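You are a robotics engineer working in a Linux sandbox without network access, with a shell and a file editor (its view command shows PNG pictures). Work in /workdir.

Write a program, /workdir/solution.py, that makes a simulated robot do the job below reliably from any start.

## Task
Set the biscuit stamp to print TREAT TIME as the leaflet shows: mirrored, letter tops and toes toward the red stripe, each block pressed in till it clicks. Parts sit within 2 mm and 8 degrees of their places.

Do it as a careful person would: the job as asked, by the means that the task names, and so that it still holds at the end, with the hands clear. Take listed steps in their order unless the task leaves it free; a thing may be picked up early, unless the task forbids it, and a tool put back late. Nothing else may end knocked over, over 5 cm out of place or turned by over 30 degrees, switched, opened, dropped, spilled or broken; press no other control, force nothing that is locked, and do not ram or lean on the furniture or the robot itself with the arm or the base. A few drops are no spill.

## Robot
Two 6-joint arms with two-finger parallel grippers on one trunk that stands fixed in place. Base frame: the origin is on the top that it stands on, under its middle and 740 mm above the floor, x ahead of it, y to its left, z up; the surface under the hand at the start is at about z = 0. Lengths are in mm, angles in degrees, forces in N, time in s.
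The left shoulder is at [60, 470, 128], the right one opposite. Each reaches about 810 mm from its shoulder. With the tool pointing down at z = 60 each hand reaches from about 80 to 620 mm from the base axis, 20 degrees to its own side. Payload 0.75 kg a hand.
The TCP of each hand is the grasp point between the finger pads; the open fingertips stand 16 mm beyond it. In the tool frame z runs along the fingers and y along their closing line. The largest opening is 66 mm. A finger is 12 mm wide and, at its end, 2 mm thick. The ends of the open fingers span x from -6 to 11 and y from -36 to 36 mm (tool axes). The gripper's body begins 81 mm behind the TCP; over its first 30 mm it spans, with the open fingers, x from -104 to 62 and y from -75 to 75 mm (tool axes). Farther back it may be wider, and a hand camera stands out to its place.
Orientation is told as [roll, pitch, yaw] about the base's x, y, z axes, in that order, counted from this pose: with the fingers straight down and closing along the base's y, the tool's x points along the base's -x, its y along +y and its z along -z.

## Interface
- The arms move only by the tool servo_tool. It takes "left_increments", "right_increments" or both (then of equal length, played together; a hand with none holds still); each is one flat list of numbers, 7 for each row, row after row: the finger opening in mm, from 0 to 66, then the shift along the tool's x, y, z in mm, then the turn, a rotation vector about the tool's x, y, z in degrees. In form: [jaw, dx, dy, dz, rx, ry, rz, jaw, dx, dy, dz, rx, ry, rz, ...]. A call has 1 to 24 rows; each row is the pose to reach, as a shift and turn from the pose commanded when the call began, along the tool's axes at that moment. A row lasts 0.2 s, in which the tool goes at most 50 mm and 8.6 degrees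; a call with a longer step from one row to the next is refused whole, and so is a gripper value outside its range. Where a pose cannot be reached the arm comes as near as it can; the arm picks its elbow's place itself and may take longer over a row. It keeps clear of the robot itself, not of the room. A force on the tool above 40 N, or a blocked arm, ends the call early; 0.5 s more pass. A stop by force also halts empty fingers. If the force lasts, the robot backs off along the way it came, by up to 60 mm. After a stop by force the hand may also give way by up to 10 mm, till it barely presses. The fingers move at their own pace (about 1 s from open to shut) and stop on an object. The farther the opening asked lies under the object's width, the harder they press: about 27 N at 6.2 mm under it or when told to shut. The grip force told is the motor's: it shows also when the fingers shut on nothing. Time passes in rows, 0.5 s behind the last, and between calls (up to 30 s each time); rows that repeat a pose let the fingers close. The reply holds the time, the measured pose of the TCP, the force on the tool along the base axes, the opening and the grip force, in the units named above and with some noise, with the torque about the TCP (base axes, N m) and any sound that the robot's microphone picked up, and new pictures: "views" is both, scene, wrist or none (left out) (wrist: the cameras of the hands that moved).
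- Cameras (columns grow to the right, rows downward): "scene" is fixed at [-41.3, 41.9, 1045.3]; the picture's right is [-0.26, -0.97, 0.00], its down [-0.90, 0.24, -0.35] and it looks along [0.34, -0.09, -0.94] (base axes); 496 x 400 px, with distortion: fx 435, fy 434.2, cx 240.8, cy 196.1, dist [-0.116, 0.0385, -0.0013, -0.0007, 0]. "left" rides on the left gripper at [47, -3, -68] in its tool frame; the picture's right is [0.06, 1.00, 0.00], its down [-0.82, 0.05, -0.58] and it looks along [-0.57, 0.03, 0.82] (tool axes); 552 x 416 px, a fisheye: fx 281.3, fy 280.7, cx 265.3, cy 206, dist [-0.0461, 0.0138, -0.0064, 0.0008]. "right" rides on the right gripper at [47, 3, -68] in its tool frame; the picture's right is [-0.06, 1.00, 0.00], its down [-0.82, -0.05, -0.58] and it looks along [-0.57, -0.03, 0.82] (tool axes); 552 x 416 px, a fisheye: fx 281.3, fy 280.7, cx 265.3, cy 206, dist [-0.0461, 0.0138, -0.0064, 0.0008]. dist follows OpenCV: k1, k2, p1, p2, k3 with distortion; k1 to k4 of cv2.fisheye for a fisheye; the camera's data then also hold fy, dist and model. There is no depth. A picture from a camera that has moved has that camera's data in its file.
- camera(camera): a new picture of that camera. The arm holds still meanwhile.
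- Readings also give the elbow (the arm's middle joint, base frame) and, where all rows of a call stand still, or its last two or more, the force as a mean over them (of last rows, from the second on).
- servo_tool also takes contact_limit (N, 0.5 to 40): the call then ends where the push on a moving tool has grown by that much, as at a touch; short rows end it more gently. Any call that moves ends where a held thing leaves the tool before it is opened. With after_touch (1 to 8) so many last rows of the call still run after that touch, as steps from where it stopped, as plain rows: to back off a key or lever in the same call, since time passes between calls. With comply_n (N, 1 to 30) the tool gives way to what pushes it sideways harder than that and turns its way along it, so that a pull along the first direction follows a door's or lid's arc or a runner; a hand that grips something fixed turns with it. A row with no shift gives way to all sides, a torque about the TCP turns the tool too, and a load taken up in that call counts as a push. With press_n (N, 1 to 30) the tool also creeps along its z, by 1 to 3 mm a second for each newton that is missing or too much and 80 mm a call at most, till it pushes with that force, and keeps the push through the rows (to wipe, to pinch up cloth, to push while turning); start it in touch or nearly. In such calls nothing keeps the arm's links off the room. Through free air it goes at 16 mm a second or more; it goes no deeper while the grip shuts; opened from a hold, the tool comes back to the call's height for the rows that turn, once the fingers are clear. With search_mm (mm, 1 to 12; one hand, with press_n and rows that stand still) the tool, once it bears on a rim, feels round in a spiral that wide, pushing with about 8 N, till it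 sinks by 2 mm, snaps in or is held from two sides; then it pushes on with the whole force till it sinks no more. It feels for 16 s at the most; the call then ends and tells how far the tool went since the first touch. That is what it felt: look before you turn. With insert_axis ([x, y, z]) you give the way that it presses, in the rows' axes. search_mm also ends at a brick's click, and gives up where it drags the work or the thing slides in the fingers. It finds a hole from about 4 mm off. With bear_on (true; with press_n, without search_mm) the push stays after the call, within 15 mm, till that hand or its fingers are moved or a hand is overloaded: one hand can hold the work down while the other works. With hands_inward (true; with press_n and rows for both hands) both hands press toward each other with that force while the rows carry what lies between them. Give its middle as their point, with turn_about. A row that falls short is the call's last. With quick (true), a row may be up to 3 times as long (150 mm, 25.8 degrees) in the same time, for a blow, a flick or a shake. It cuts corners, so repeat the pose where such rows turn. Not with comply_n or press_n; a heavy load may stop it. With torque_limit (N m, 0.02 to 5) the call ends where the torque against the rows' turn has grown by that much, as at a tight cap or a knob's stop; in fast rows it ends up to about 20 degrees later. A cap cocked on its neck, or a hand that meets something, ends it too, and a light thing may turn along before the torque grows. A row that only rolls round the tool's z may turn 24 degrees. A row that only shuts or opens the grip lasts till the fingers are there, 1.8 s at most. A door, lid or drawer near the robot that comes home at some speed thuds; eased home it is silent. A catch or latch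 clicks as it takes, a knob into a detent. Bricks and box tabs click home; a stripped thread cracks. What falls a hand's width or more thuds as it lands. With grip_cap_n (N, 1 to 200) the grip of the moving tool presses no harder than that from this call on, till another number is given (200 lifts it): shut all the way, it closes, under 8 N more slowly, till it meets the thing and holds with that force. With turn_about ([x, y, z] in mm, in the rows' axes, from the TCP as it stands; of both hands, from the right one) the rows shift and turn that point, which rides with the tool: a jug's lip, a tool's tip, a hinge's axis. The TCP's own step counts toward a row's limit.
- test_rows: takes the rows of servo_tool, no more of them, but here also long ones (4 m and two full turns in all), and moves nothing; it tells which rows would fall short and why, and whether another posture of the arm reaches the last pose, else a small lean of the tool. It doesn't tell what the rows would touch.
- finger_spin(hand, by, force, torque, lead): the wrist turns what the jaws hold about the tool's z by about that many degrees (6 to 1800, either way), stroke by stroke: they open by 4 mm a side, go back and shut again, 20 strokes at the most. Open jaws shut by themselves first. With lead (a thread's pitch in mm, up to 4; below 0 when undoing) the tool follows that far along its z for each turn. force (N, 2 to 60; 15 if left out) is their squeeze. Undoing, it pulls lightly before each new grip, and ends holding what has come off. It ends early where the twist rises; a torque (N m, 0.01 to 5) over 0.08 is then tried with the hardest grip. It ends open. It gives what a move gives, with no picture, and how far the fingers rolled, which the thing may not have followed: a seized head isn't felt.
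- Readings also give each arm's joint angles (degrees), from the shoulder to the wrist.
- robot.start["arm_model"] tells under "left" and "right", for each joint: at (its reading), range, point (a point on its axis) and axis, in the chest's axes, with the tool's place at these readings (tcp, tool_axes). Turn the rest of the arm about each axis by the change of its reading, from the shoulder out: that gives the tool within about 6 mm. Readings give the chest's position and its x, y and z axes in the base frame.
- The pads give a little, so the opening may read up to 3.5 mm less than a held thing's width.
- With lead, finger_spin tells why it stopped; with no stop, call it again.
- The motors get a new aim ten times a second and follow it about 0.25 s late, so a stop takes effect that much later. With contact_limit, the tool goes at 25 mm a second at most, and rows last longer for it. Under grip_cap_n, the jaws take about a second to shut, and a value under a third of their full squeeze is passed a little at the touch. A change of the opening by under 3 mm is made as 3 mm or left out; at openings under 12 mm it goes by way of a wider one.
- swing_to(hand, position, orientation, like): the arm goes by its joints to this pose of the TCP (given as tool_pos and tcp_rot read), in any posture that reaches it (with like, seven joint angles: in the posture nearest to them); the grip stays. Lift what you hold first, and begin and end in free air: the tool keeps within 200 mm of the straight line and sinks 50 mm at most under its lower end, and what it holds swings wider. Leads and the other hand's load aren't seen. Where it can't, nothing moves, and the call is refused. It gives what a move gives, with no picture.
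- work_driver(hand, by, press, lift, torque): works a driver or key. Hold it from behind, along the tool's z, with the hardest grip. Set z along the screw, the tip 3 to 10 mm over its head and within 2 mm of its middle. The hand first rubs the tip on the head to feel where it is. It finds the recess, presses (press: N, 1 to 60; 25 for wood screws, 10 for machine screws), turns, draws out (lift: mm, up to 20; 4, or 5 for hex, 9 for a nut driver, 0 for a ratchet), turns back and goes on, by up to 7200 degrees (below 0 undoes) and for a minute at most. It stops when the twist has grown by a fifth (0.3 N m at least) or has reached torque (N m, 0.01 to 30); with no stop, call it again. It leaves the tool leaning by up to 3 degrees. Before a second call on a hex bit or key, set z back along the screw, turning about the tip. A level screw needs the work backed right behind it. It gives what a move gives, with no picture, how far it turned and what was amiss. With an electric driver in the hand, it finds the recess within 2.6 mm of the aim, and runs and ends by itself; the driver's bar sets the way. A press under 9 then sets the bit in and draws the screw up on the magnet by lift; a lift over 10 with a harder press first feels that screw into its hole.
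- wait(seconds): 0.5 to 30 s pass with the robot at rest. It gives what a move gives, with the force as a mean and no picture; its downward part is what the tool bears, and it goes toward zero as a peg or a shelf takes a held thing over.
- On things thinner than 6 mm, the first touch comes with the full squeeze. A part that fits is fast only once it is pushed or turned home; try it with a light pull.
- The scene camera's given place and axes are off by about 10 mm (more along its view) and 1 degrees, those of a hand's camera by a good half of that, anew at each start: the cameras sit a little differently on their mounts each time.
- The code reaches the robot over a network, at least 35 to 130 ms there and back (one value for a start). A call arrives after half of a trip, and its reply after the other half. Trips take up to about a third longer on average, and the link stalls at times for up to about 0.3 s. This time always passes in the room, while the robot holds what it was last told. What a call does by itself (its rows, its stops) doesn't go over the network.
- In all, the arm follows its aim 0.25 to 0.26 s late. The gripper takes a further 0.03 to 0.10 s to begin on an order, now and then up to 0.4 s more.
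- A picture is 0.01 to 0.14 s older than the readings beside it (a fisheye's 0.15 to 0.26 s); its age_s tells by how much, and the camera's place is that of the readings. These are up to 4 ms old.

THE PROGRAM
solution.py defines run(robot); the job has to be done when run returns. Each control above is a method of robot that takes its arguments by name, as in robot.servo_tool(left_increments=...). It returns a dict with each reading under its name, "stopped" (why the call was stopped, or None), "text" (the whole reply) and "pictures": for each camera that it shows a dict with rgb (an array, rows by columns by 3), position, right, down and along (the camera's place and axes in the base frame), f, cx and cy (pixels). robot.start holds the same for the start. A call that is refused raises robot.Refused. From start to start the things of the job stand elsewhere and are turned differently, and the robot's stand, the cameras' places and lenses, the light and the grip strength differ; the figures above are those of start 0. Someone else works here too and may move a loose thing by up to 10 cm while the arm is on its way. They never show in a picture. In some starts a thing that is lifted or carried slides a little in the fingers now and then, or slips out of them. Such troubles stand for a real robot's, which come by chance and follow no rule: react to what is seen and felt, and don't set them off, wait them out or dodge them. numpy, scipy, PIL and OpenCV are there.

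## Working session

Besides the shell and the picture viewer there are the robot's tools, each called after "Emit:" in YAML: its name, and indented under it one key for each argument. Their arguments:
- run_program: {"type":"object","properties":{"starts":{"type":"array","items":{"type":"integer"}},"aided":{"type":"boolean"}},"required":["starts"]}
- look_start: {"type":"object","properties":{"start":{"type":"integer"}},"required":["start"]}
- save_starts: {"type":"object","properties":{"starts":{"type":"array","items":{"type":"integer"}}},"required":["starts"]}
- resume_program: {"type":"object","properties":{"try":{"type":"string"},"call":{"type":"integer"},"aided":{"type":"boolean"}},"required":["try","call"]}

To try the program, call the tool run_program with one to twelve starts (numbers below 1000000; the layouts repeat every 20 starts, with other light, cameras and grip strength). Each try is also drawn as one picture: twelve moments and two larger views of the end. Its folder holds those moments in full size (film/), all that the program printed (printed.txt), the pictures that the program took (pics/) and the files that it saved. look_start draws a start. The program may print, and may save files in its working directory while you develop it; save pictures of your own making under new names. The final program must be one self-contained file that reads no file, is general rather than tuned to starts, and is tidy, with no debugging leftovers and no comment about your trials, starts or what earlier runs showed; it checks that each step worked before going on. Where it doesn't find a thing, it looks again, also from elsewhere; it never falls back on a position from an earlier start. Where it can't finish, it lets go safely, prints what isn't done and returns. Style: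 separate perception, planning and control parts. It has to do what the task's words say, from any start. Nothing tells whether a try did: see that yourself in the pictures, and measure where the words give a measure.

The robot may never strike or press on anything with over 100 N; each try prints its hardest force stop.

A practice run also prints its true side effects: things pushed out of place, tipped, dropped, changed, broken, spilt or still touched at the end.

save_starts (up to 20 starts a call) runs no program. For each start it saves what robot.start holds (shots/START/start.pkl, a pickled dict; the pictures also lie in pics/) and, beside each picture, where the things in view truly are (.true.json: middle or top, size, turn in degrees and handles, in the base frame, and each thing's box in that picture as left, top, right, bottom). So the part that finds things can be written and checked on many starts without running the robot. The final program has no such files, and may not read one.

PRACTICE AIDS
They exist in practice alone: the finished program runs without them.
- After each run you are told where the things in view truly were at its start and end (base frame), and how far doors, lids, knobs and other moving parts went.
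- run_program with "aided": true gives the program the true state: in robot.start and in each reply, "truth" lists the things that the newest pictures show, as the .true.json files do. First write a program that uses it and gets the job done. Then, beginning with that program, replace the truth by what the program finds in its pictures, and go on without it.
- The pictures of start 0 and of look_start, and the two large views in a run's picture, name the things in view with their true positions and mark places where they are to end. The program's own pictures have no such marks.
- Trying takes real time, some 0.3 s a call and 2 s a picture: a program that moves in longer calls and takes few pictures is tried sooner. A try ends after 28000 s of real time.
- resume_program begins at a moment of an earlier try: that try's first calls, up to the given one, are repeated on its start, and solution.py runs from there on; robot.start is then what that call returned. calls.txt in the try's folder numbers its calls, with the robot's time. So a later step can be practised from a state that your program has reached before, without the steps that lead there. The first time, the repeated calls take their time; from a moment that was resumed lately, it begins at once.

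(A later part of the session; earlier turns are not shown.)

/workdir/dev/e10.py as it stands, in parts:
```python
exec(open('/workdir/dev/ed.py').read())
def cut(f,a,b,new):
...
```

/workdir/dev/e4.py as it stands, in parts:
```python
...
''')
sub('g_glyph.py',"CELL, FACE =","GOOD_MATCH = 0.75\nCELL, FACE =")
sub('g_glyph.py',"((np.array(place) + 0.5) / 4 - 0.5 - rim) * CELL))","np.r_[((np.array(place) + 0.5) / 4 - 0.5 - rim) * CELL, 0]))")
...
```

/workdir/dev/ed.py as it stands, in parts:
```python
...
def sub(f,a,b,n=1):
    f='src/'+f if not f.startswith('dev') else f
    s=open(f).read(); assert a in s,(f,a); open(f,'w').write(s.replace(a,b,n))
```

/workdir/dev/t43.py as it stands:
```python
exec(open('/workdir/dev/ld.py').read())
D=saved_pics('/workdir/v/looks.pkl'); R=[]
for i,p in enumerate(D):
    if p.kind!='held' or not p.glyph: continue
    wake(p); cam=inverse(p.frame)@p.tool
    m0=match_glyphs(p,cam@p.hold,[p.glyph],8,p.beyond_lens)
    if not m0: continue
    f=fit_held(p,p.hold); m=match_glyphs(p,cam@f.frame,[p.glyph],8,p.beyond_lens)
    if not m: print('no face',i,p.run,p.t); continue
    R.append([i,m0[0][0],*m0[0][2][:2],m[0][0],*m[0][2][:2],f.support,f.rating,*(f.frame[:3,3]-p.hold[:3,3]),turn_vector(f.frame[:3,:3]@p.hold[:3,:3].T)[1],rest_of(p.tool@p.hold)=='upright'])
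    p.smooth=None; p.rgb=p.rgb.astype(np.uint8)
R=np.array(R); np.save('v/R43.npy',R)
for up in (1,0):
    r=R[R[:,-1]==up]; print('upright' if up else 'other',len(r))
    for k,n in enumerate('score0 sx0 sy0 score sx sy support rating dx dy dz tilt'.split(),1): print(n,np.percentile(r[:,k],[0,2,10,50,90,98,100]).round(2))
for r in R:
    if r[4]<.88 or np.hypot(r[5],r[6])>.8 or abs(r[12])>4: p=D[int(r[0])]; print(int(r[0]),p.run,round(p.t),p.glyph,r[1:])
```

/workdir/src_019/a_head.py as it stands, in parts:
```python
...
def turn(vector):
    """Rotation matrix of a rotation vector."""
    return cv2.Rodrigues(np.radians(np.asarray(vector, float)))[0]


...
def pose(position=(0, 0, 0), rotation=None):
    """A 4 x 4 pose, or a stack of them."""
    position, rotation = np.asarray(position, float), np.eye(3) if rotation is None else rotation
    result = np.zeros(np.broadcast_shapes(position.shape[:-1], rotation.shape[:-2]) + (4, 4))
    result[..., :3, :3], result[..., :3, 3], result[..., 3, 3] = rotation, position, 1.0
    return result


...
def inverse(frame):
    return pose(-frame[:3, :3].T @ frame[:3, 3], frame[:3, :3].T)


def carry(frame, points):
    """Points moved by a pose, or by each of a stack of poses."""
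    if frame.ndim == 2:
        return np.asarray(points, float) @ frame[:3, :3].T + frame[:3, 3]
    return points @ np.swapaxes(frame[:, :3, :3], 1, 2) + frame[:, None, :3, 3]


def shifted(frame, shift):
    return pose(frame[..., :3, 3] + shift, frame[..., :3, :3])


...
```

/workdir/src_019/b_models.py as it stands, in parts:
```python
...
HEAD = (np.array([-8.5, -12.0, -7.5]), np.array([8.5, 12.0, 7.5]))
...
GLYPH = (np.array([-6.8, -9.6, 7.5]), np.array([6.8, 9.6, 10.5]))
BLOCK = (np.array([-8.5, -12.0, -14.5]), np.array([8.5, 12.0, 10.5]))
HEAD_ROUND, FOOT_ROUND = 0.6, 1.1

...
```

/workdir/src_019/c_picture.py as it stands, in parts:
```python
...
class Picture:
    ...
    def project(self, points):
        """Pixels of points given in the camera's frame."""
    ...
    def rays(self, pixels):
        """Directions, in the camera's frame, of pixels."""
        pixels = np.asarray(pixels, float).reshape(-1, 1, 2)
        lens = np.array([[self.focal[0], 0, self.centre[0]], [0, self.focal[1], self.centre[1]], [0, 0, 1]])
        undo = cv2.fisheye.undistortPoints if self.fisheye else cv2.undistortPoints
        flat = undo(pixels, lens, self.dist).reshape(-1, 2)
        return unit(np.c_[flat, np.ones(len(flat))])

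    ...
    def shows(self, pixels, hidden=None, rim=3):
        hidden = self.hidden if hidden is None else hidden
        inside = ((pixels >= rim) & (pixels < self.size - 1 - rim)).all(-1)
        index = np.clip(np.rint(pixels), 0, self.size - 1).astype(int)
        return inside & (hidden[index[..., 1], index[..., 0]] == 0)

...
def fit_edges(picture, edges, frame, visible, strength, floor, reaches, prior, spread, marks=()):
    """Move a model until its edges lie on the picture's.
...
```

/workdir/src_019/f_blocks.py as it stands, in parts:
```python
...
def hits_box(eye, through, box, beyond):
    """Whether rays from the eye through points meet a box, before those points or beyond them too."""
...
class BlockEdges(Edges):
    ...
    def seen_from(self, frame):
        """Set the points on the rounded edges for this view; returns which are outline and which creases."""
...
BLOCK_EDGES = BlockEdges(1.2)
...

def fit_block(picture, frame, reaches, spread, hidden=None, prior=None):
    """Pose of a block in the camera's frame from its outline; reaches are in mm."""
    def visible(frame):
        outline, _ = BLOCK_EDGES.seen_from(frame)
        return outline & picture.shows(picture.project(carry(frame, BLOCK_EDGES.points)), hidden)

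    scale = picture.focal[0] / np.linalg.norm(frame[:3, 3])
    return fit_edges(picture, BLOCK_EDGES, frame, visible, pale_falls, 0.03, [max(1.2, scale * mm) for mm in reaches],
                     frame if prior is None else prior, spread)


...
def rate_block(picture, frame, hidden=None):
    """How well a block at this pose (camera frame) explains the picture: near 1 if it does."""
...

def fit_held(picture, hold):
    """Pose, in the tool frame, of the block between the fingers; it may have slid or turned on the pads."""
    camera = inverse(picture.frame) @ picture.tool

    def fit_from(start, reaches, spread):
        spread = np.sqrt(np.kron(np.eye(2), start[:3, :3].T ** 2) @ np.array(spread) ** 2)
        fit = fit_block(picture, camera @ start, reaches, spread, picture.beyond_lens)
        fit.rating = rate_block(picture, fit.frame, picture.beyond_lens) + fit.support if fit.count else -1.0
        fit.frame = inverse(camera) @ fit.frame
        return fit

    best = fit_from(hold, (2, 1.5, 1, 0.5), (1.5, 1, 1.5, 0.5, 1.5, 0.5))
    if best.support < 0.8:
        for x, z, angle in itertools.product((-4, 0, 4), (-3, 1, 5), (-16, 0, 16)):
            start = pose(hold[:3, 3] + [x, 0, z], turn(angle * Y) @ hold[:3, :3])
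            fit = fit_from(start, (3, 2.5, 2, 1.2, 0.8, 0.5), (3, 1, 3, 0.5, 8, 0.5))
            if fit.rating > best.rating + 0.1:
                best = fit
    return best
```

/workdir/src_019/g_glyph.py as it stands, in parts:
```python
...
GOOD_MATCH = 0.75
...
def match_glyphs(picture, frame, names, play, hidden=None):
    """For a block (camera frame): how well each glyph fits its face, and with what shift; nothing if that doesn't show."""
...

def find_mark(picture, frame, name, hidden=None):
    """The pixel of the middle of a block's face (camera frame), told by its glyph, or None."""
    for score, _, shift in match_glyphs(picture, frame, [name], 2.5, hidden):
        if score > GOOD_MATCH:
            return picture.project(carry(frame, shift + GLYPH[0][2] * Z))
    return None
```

```bash
cd /workdir && cat dev/ed.py && grep -n "def cut" -A6 dev/e10.py && cat > dev/e11.py <<'EOF'
exec(open('/workdir/dev/ed.py').read())
sub('f_blocks.py','''def fit_block(picture, frame, reaches, spread, hidden=None, prior=None):
    """Pose of a block in the camera's frame from its outline; reaches are in mm."""
    def visible(frame):
        outline, _ = BLOCK_EDGES.seen_from(frame)
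        return outline & picture.shows(picture.project(carry(frame, BLOCK_EDGES.points)), hidden)

    scale = picture.focal[0] / np.linalg.norm(frame[:3, 3])
    return fit_edges(picture, BLOCK_EDGES, frame, visible, pale_falls, 0.03, [max(1.2, scale * mm) for mm in reaches],
                     frame if prior is None else prior, spread)
''','''def fit_block(picture, frame, reaches, spread, hidden=None, mark=None):
    """Pose of a block in the camera's frame from its outline; reaches are in mm.

    A mark, the pixel of its face's middle, stands in for the edges that run close by the glyph.
    """
    def visible(frame):
        outline, _ = BLOCK_EDGES.seen_from(frame)
        if mark is not None:
            outline &= ~hits_box(inverse(frame)[:3, 3], BLOCK_EDGES.points, (GLYPH[0] - [1.5, 1, 0], GLYPH[1] + [1.5, 1, 0]), False)
        return outline & picture.shows(picture.project(carry(frame, BLOCK_EDGES.points)), hidden)

    scale = picture.focal[0] / np.linalg.norm(frame[:3, 3])
    return fit_edges(picture, BLOCK_EDGES, frame, visible, pale_falls, 0.03, [max(1.2, scale * mm) for mm in reaches],
                     frame, spread, [] if mark is None else [(FACE_MIDDLE, mark)] * 5)
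''')
sub('b_models.py','HEAD_ROUND, FOOT_ROUND = 0.6, 1.1','FACE_MIDDLE, HEAD_ROUND, FOOT_ROUND = HEAD[1] * Z, 0.6, 1.1')
s=open('/workdir/src/f_blocks.py').read(); a=s.index('def fit_held')
open('/workdir/src/f_blocks.py','w').write(s[:a]+'''def fit_held(picture, hold, glyph):
    """Pose, in the tool frame, of the block between the fingers; it may have slid or turned on the pads."""
    camera = inverse(picture.frame) @ picture.tool
    mark = find_mark(picture, camera @ hold, glyph, 8, picture.beyond_lens)

    def fit_from(start, reaches, spread):
        if mark is not None:
            face, ray = carry(camera @ start, FACE_MIDDLE), picture.rays(mark)[0]
            start = shifted(start, (ray * (ray @ face) - face) @ camera[:3, :3])
        spread = np.sqrt(np.kron(np.eye(2), start[:3, :3].T ** 2) @ np.array(spread) ** 2)
        fit = fit_block(picture, camera @ start, reaches, spread, picture.beyond_lens, mark)
        fit.rating = rate_block(picture, fit.frame, picture.beyond_lens) + fit.support if fit.count else -1.0
        fit.frame = inverse(camera) @ fit.frame
        return fit

    best = fit_from(hold, (2, 1.5, 1, 0.5), (1.5, 1, 1.5, 0.5, 1.5, 0.5))
    if best.support < 0.8:
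        for x, z, angle in itertools.product((-4, 0, 4) if mark is None else (0,), (-5, 0, 5), (-16, -8, 0, 8, 16)):
            start = pose(hold[:3, 3] + [x, 0, z], turn(angle * Y) @ hold[:3, :3])
            fit = fit_from(start, (2.5, 2, 1.2, 0.8, 0.5), (3, 1, 3, 0.5, 5, 0.5))
            if fit.rating > best.rating + 0.1:
                best = fit
    return best


''')
sub('g_glyph.py','''def find_mark(picture, frame, name, hidden=None):
    """The pixel of the middle of a block's face (camera frame), told by its glyph, or None."""
    for score, _, shift in match_glyphs(picture, frame, [name], 2.5, hidden):
        if score > GOOD_MATCH:
            return picture.project(carry(frame, shift + GLYPH[0][2] * Z))
    return None
''','''def find_mark(picture, frame, name, play, hidden):
    """The pixel of the middle of a block's face (camera frame), told by its glyph, or None."""
    for score, _, shift in match_glyphs(picture, frame, [name] if name else [], play, hidden):
        if score > GOOD_MATCH:
            return picture.project(carry(frame, shift + FACE_MIDDLE))
    return None
''')
EOF
python dev/e11.py && sed -i 's/fit_held(p,p.hold)/fit_held(p,p.hold,p.glyph)/; s/if r\[4\]<.88 or np.hypot(r\[5\],r\[6\])>.8 or abs(r\[12\])>4/if r[4]<.85 or np.hypot(r[5],r[6])>.6 or abs(r[12])>3.5 or abs(r[11])>2.5/' dev/t43.py && time python dev/t43.py
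```

```text
import os; os.chdir('/workdir')
def sub(f,a,b,n=1):
    f='src/'+f if not f.startswith('dev') else f
    s=open(f).read(); assert a in s,(f,a); open(f,'w').write(s.replace(a,b,n))
2:def cut(f,a,b,new):
3-    f='src/'+f; s=open(f).read(); i=s.index(a); j=s.index(b,i) if b else len(s); open(f,'w').write(s[:i]+new+s[j:])
4-cut('e_fingers.py','def find_mount','def cover_fingers','''def find_mounts(pictures, opening, told):
5-    """Likely poses of the hand camera in the tool frame, from where the fingers show in its pictures; the best first."""
6-    ridges = 0
7-    for picture in pictures:
8-        slopes = [cv2.Sobel(picture.smooth, cv2.CV_32F, *order) for order in ((1, 0), (0, 1))]
upright 270
score0 [0.62 0.92 0.94 0.97 0.99 1.   1.  ]
sx0 [-3.59 -1.09 -0.59 -0.03  0.59  1.05  1.41]
sy0 [-1.16 -1.16 -0.66 -0.09  0.34  0.59  0.84]
score [0.63 0.93 0.94 0.98 0.99 1.   1.  ]
sx [-0.16 -0.09 -0.09  0.03  0.09  0.16  0.41]
sy [-0.34 -0.09 -0.09  0.03  0.09  0.09  0.22]
support [0.62 0.67 0.78 0.9  1.   1.   1.  ]
rating [0.99 1.26 1.4  1.7  1.91 1.96 1.98]
dx [-1.19 -0.95 -0.66 -0.24  0.22  0.68  2.78]
dy [-0.92 -0.83 -0.61  0.    0.34  0.49  0.86]
dz [-3.2  -0.44  0.03  0.62  1.16  1.63  2.13]
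tilt [-13.79  -1.29  -0.47   0.3    1.09   1.66   1.89]
other 180
score0 [0.8  0.87 0.91 0.96 0.98 0.99 0.99]
sx0 [-1.16 -0.91 -0.59 -0.16  0.41  0.81  1.09]
sy0 [-1.66 -1.45 -0.85 -0.03  0.34  0.46  1.03]
score [0.84 0.86 0.9  0.95 0.98 0.99 0.99]
sx [-0.41 -0.09 -0.09  0.03  0.09  0.18  0.91]
sy [-0.41 -0.09 -0.09  0.03  0.09  0.21  0.34]
support [0.18 0.43 0.57 0.78 0.93 0.98 1.  ]
rating [0.31 0.7  1.04 1.43 1.76 1.89 1.98]
dx [-1.44 -1.15 -0.73 -0.08  0.57  1.46  1.84]
dy [-1.14 -0.9  -0.69 -0.03  0.27  0.48  0.92]
dz [-2.51 -1.4  -0.56  0.18  0.97  1.52  3.24]
tilt [-15.19  -6.7   -2.24  -0.96  -0.17   0.26  17.59]
58 017_start1 232 E [  0.89  -0.34   0.22   0.84   0.91   0.03   0.68   1.13  -1.12   0.19  -0.8  -15.19   0.  ]
149 017_start2 386 A [ 0.94 -0.28 -0.16  0.96  0.09 -0.03  0.5   0.93 -1.44 -0.55  2.32 -3.7   0.  ]
268 018_start10 274 E [ 0.87 -0.91  0.28  0.85 -0.03  0.03  0.55  1.03  1.03  0.16 -0.62 -1.4   0.  ]
390 018_start3 203 R [  0.89   0.16   0.28   0.84   0.16   0.09   0.46   0.8   -1.32   0.27  -0.56 -10.72   0.  ]
451 018_start3 1002 T [ 0.8   0.16 -1.59  0.88 -0.03  0.16  0.95  1.37  1.06 -0.09 -0.57 -6.83  0.  ]
452 018_start3 1006 T [ 0.9   0.09 -1.66  0.89  0.03  0.34  0.86  1.29  1.8  -0.13 -1.87 -6.61  0.  ]
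453 018_start3 1010 T [ 0.91  0.09 -1.59  0.9   0.09  0.34  0.84  1.17  1.45 -0.08 -1.3  -6.51  0.  ]
454 018_start3 1014 T [ 0.9   0.09 -1.59  0.89  0.09  0.28  0.77  1.09  1.67 -0.05 -1.48 -5.53  0.  ]
718 019_start0 277 T [ 0.94 -0.59  0.22  0.96 -0.41  0.09  0.18  0.37  1.46  0.21  3.24 17.59  0.  ]
739 019_start0 568 R [ 0.62  0.34 -0.53  0.63  0.09 -0.09  0.86  1.7  -0.45  0.4   0.87 -0.35  1.  ]
863 019_start13 490 R [ 0.92  0.66 -0.16  0.98  0.28 -0.09  0.98  1.62 -0.63 -0.06 -1.22 -6.09  1.  ]
864 019_start13 570 R [  0.82   0.59  -0.41   0.98   0.41  -0.34   1.     1.68  -0.27  -0.09  -3.2  -13.79   1.  ]
865 019_start13 595 R [ 0.96 -3.59 -0.34  0.98  0.09 -0.28  1.    1.64  2.78  0.03  0.57 -6.24  1.  ]
1107 019_start6 246 T [ 0.96  0.09  0.34  0.96  0.09  0.09  0.5   0.72 -1.19  0.28  1.05 -4.63  0.  ]
1240 019_start9 905 bone [ 0.94  0.66 -0.34  0.93  0.03  0.16  0.56  1.04  0.6  -0.6  -2.51 -8.52  0.  ]
real	0m44.613s
user	0m40.979s
sys	0m2.273s
```

```bash
cd /workdir && python - <<'EOF'
import re,glob,numpy as np
for f in sorted(glob.glob('runs/01[789]_start*/out.txt')):
    for l in open(f,errors='ignore'):
        if '  held [' in l:
            a=[np.array(x.split(),float) for x in re.findall(r'\[(.*?)\]',l)]; r,s=map(float,l.split()[-2:])
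            if (np.linalg.norm(a[1])>2.5 or abs(a[2][1])>4) and s>.8: print(f[5:-8],l.strip()[:140])
        if '  mark [' in l:
            a=np.array(re.findall(r'\[(.*?)\]',l)[0].split(),float)
            if np.linalg.norm(a)>2.5: print(f[5:-8],l.strip())
EOF
grep -c slipped runs/*/printed.txt | grep -v ":0"
```

```text
017_start0 810   mark [ 0.92 -7.84]
017_start1 650   held [ 3.58  0.23 12.42] moved [0.08 0.08 0.36] [-0.12  5.11  0.15] rating 1.49 0.82
017_start1 678   held [ 3.54  0.28 14.09] moved [ 0.16 -0.03  0.58] [ 0.12  6.34 -0.18] rating 1.58 0.91
017_start2 333   held [ 3.63 -0.14 18.26] moved [-0.06  0.07  5.37] [-0.    0.68 -0.1 ] rating 1.49 0.81
017_start2 488   mark [-0.95 -6.27]
017_start4 744   held [ 1.69 -0.   15.16] moved [-0.64  0.01  1.18] [0.01 5.69 0.03] rating 1.58 0.86
018_start11 534   mark [-0.06 -6.52]
018_start11 534   held [ 5.06 -0.63 15.09] moved [ 1.53 -0.63  3.12] [ 0.18 -2.31 -0.69] rating 1.94 0.96
018_start3 224   held [ 4.32  0.16 15.18] moved [1.21 0.16 1.92] [ -0.01 -11.5    0.33] rating 1.59 0.81
018_start3 998   held [ 3.81  0.25 11.9 ] moved [ 0.64  0.25 -0.78] [-0.1   5.6  -0.13] rating 1.7 0.86
018_start7 234   mark [ 0.14 -8.13]
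018_start7 363   mark [-0.11 -2.67]
018_start7 429   mark [-0.44 -3.77]
018_start9 662   held [ 2.39 -0.59 10.27] moved [ 0.17 -0.04 -3.95] [  0.03 -29.85  -0.1 ] rating 1.4 0.89
019_start0 186   mark [ 0.1  -4.12]
019_start0 186   held [ 4.41  0.21 16.41] moved [0.05 0.24 2.69] [ 0.18 -1.73  0.18] rating 1.46 0.82
019_start0 367   mark [ 0.22 -2.72]
019_start0 901   held [ 4.53  0.22 15.87] moved [1.18 0.06 2.7 ] [-0.26 -0.11  0.1 ] rating 1.8 0.87
019_start12 272   held [ 3.15 -0.12 17.85] moved [ 0.23 -0.12  4.89] [-0.13 -8.82  0.04] rating 1.54 0.83
019_start13 216   mark [ 0.61 -5.57]
019_start13 216   held [ 3.68  0.24 17.3 ] moved [ 0.62 -0.01  2.93] [-0.05  0.31  0.22] rating 1.49 0.99
019_start13 335   mark [ 0.97 -5.17]
019_start13 335   held [ 2.44  0.2  20.45] moved [-1.66  0.2   6.63] [-0.09 -5.59  0.17] rating 1.72 0.94
019_start13 1054   mark [-1.01 -4.83]
019_start13 1187   held [ 3.94  0.27 14.22] moved [ 0.5  -0.13  0.31] [-0.16  9.42 -0.2 ] rating 1.89 0.92
019_start15 602   held [ 3.11 -0.06 10.91] moved [-0.55 -0.12 -0.84] [ 0.03 -6.41  0.01] rating 1.67 0.85
019_start6 1363   held [-0.51  0.01 15.15] moved [-2.47  0.01  2.2 ] [ -0.01 -21.     0.95] rating 1.71 0.84
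019_start9 886   held [ 1.43 -0.6  19.21] moved [-1.15 -0.6   3.07] [ 0.22 -0.1  -0.08] rating 1.68 0.86
```

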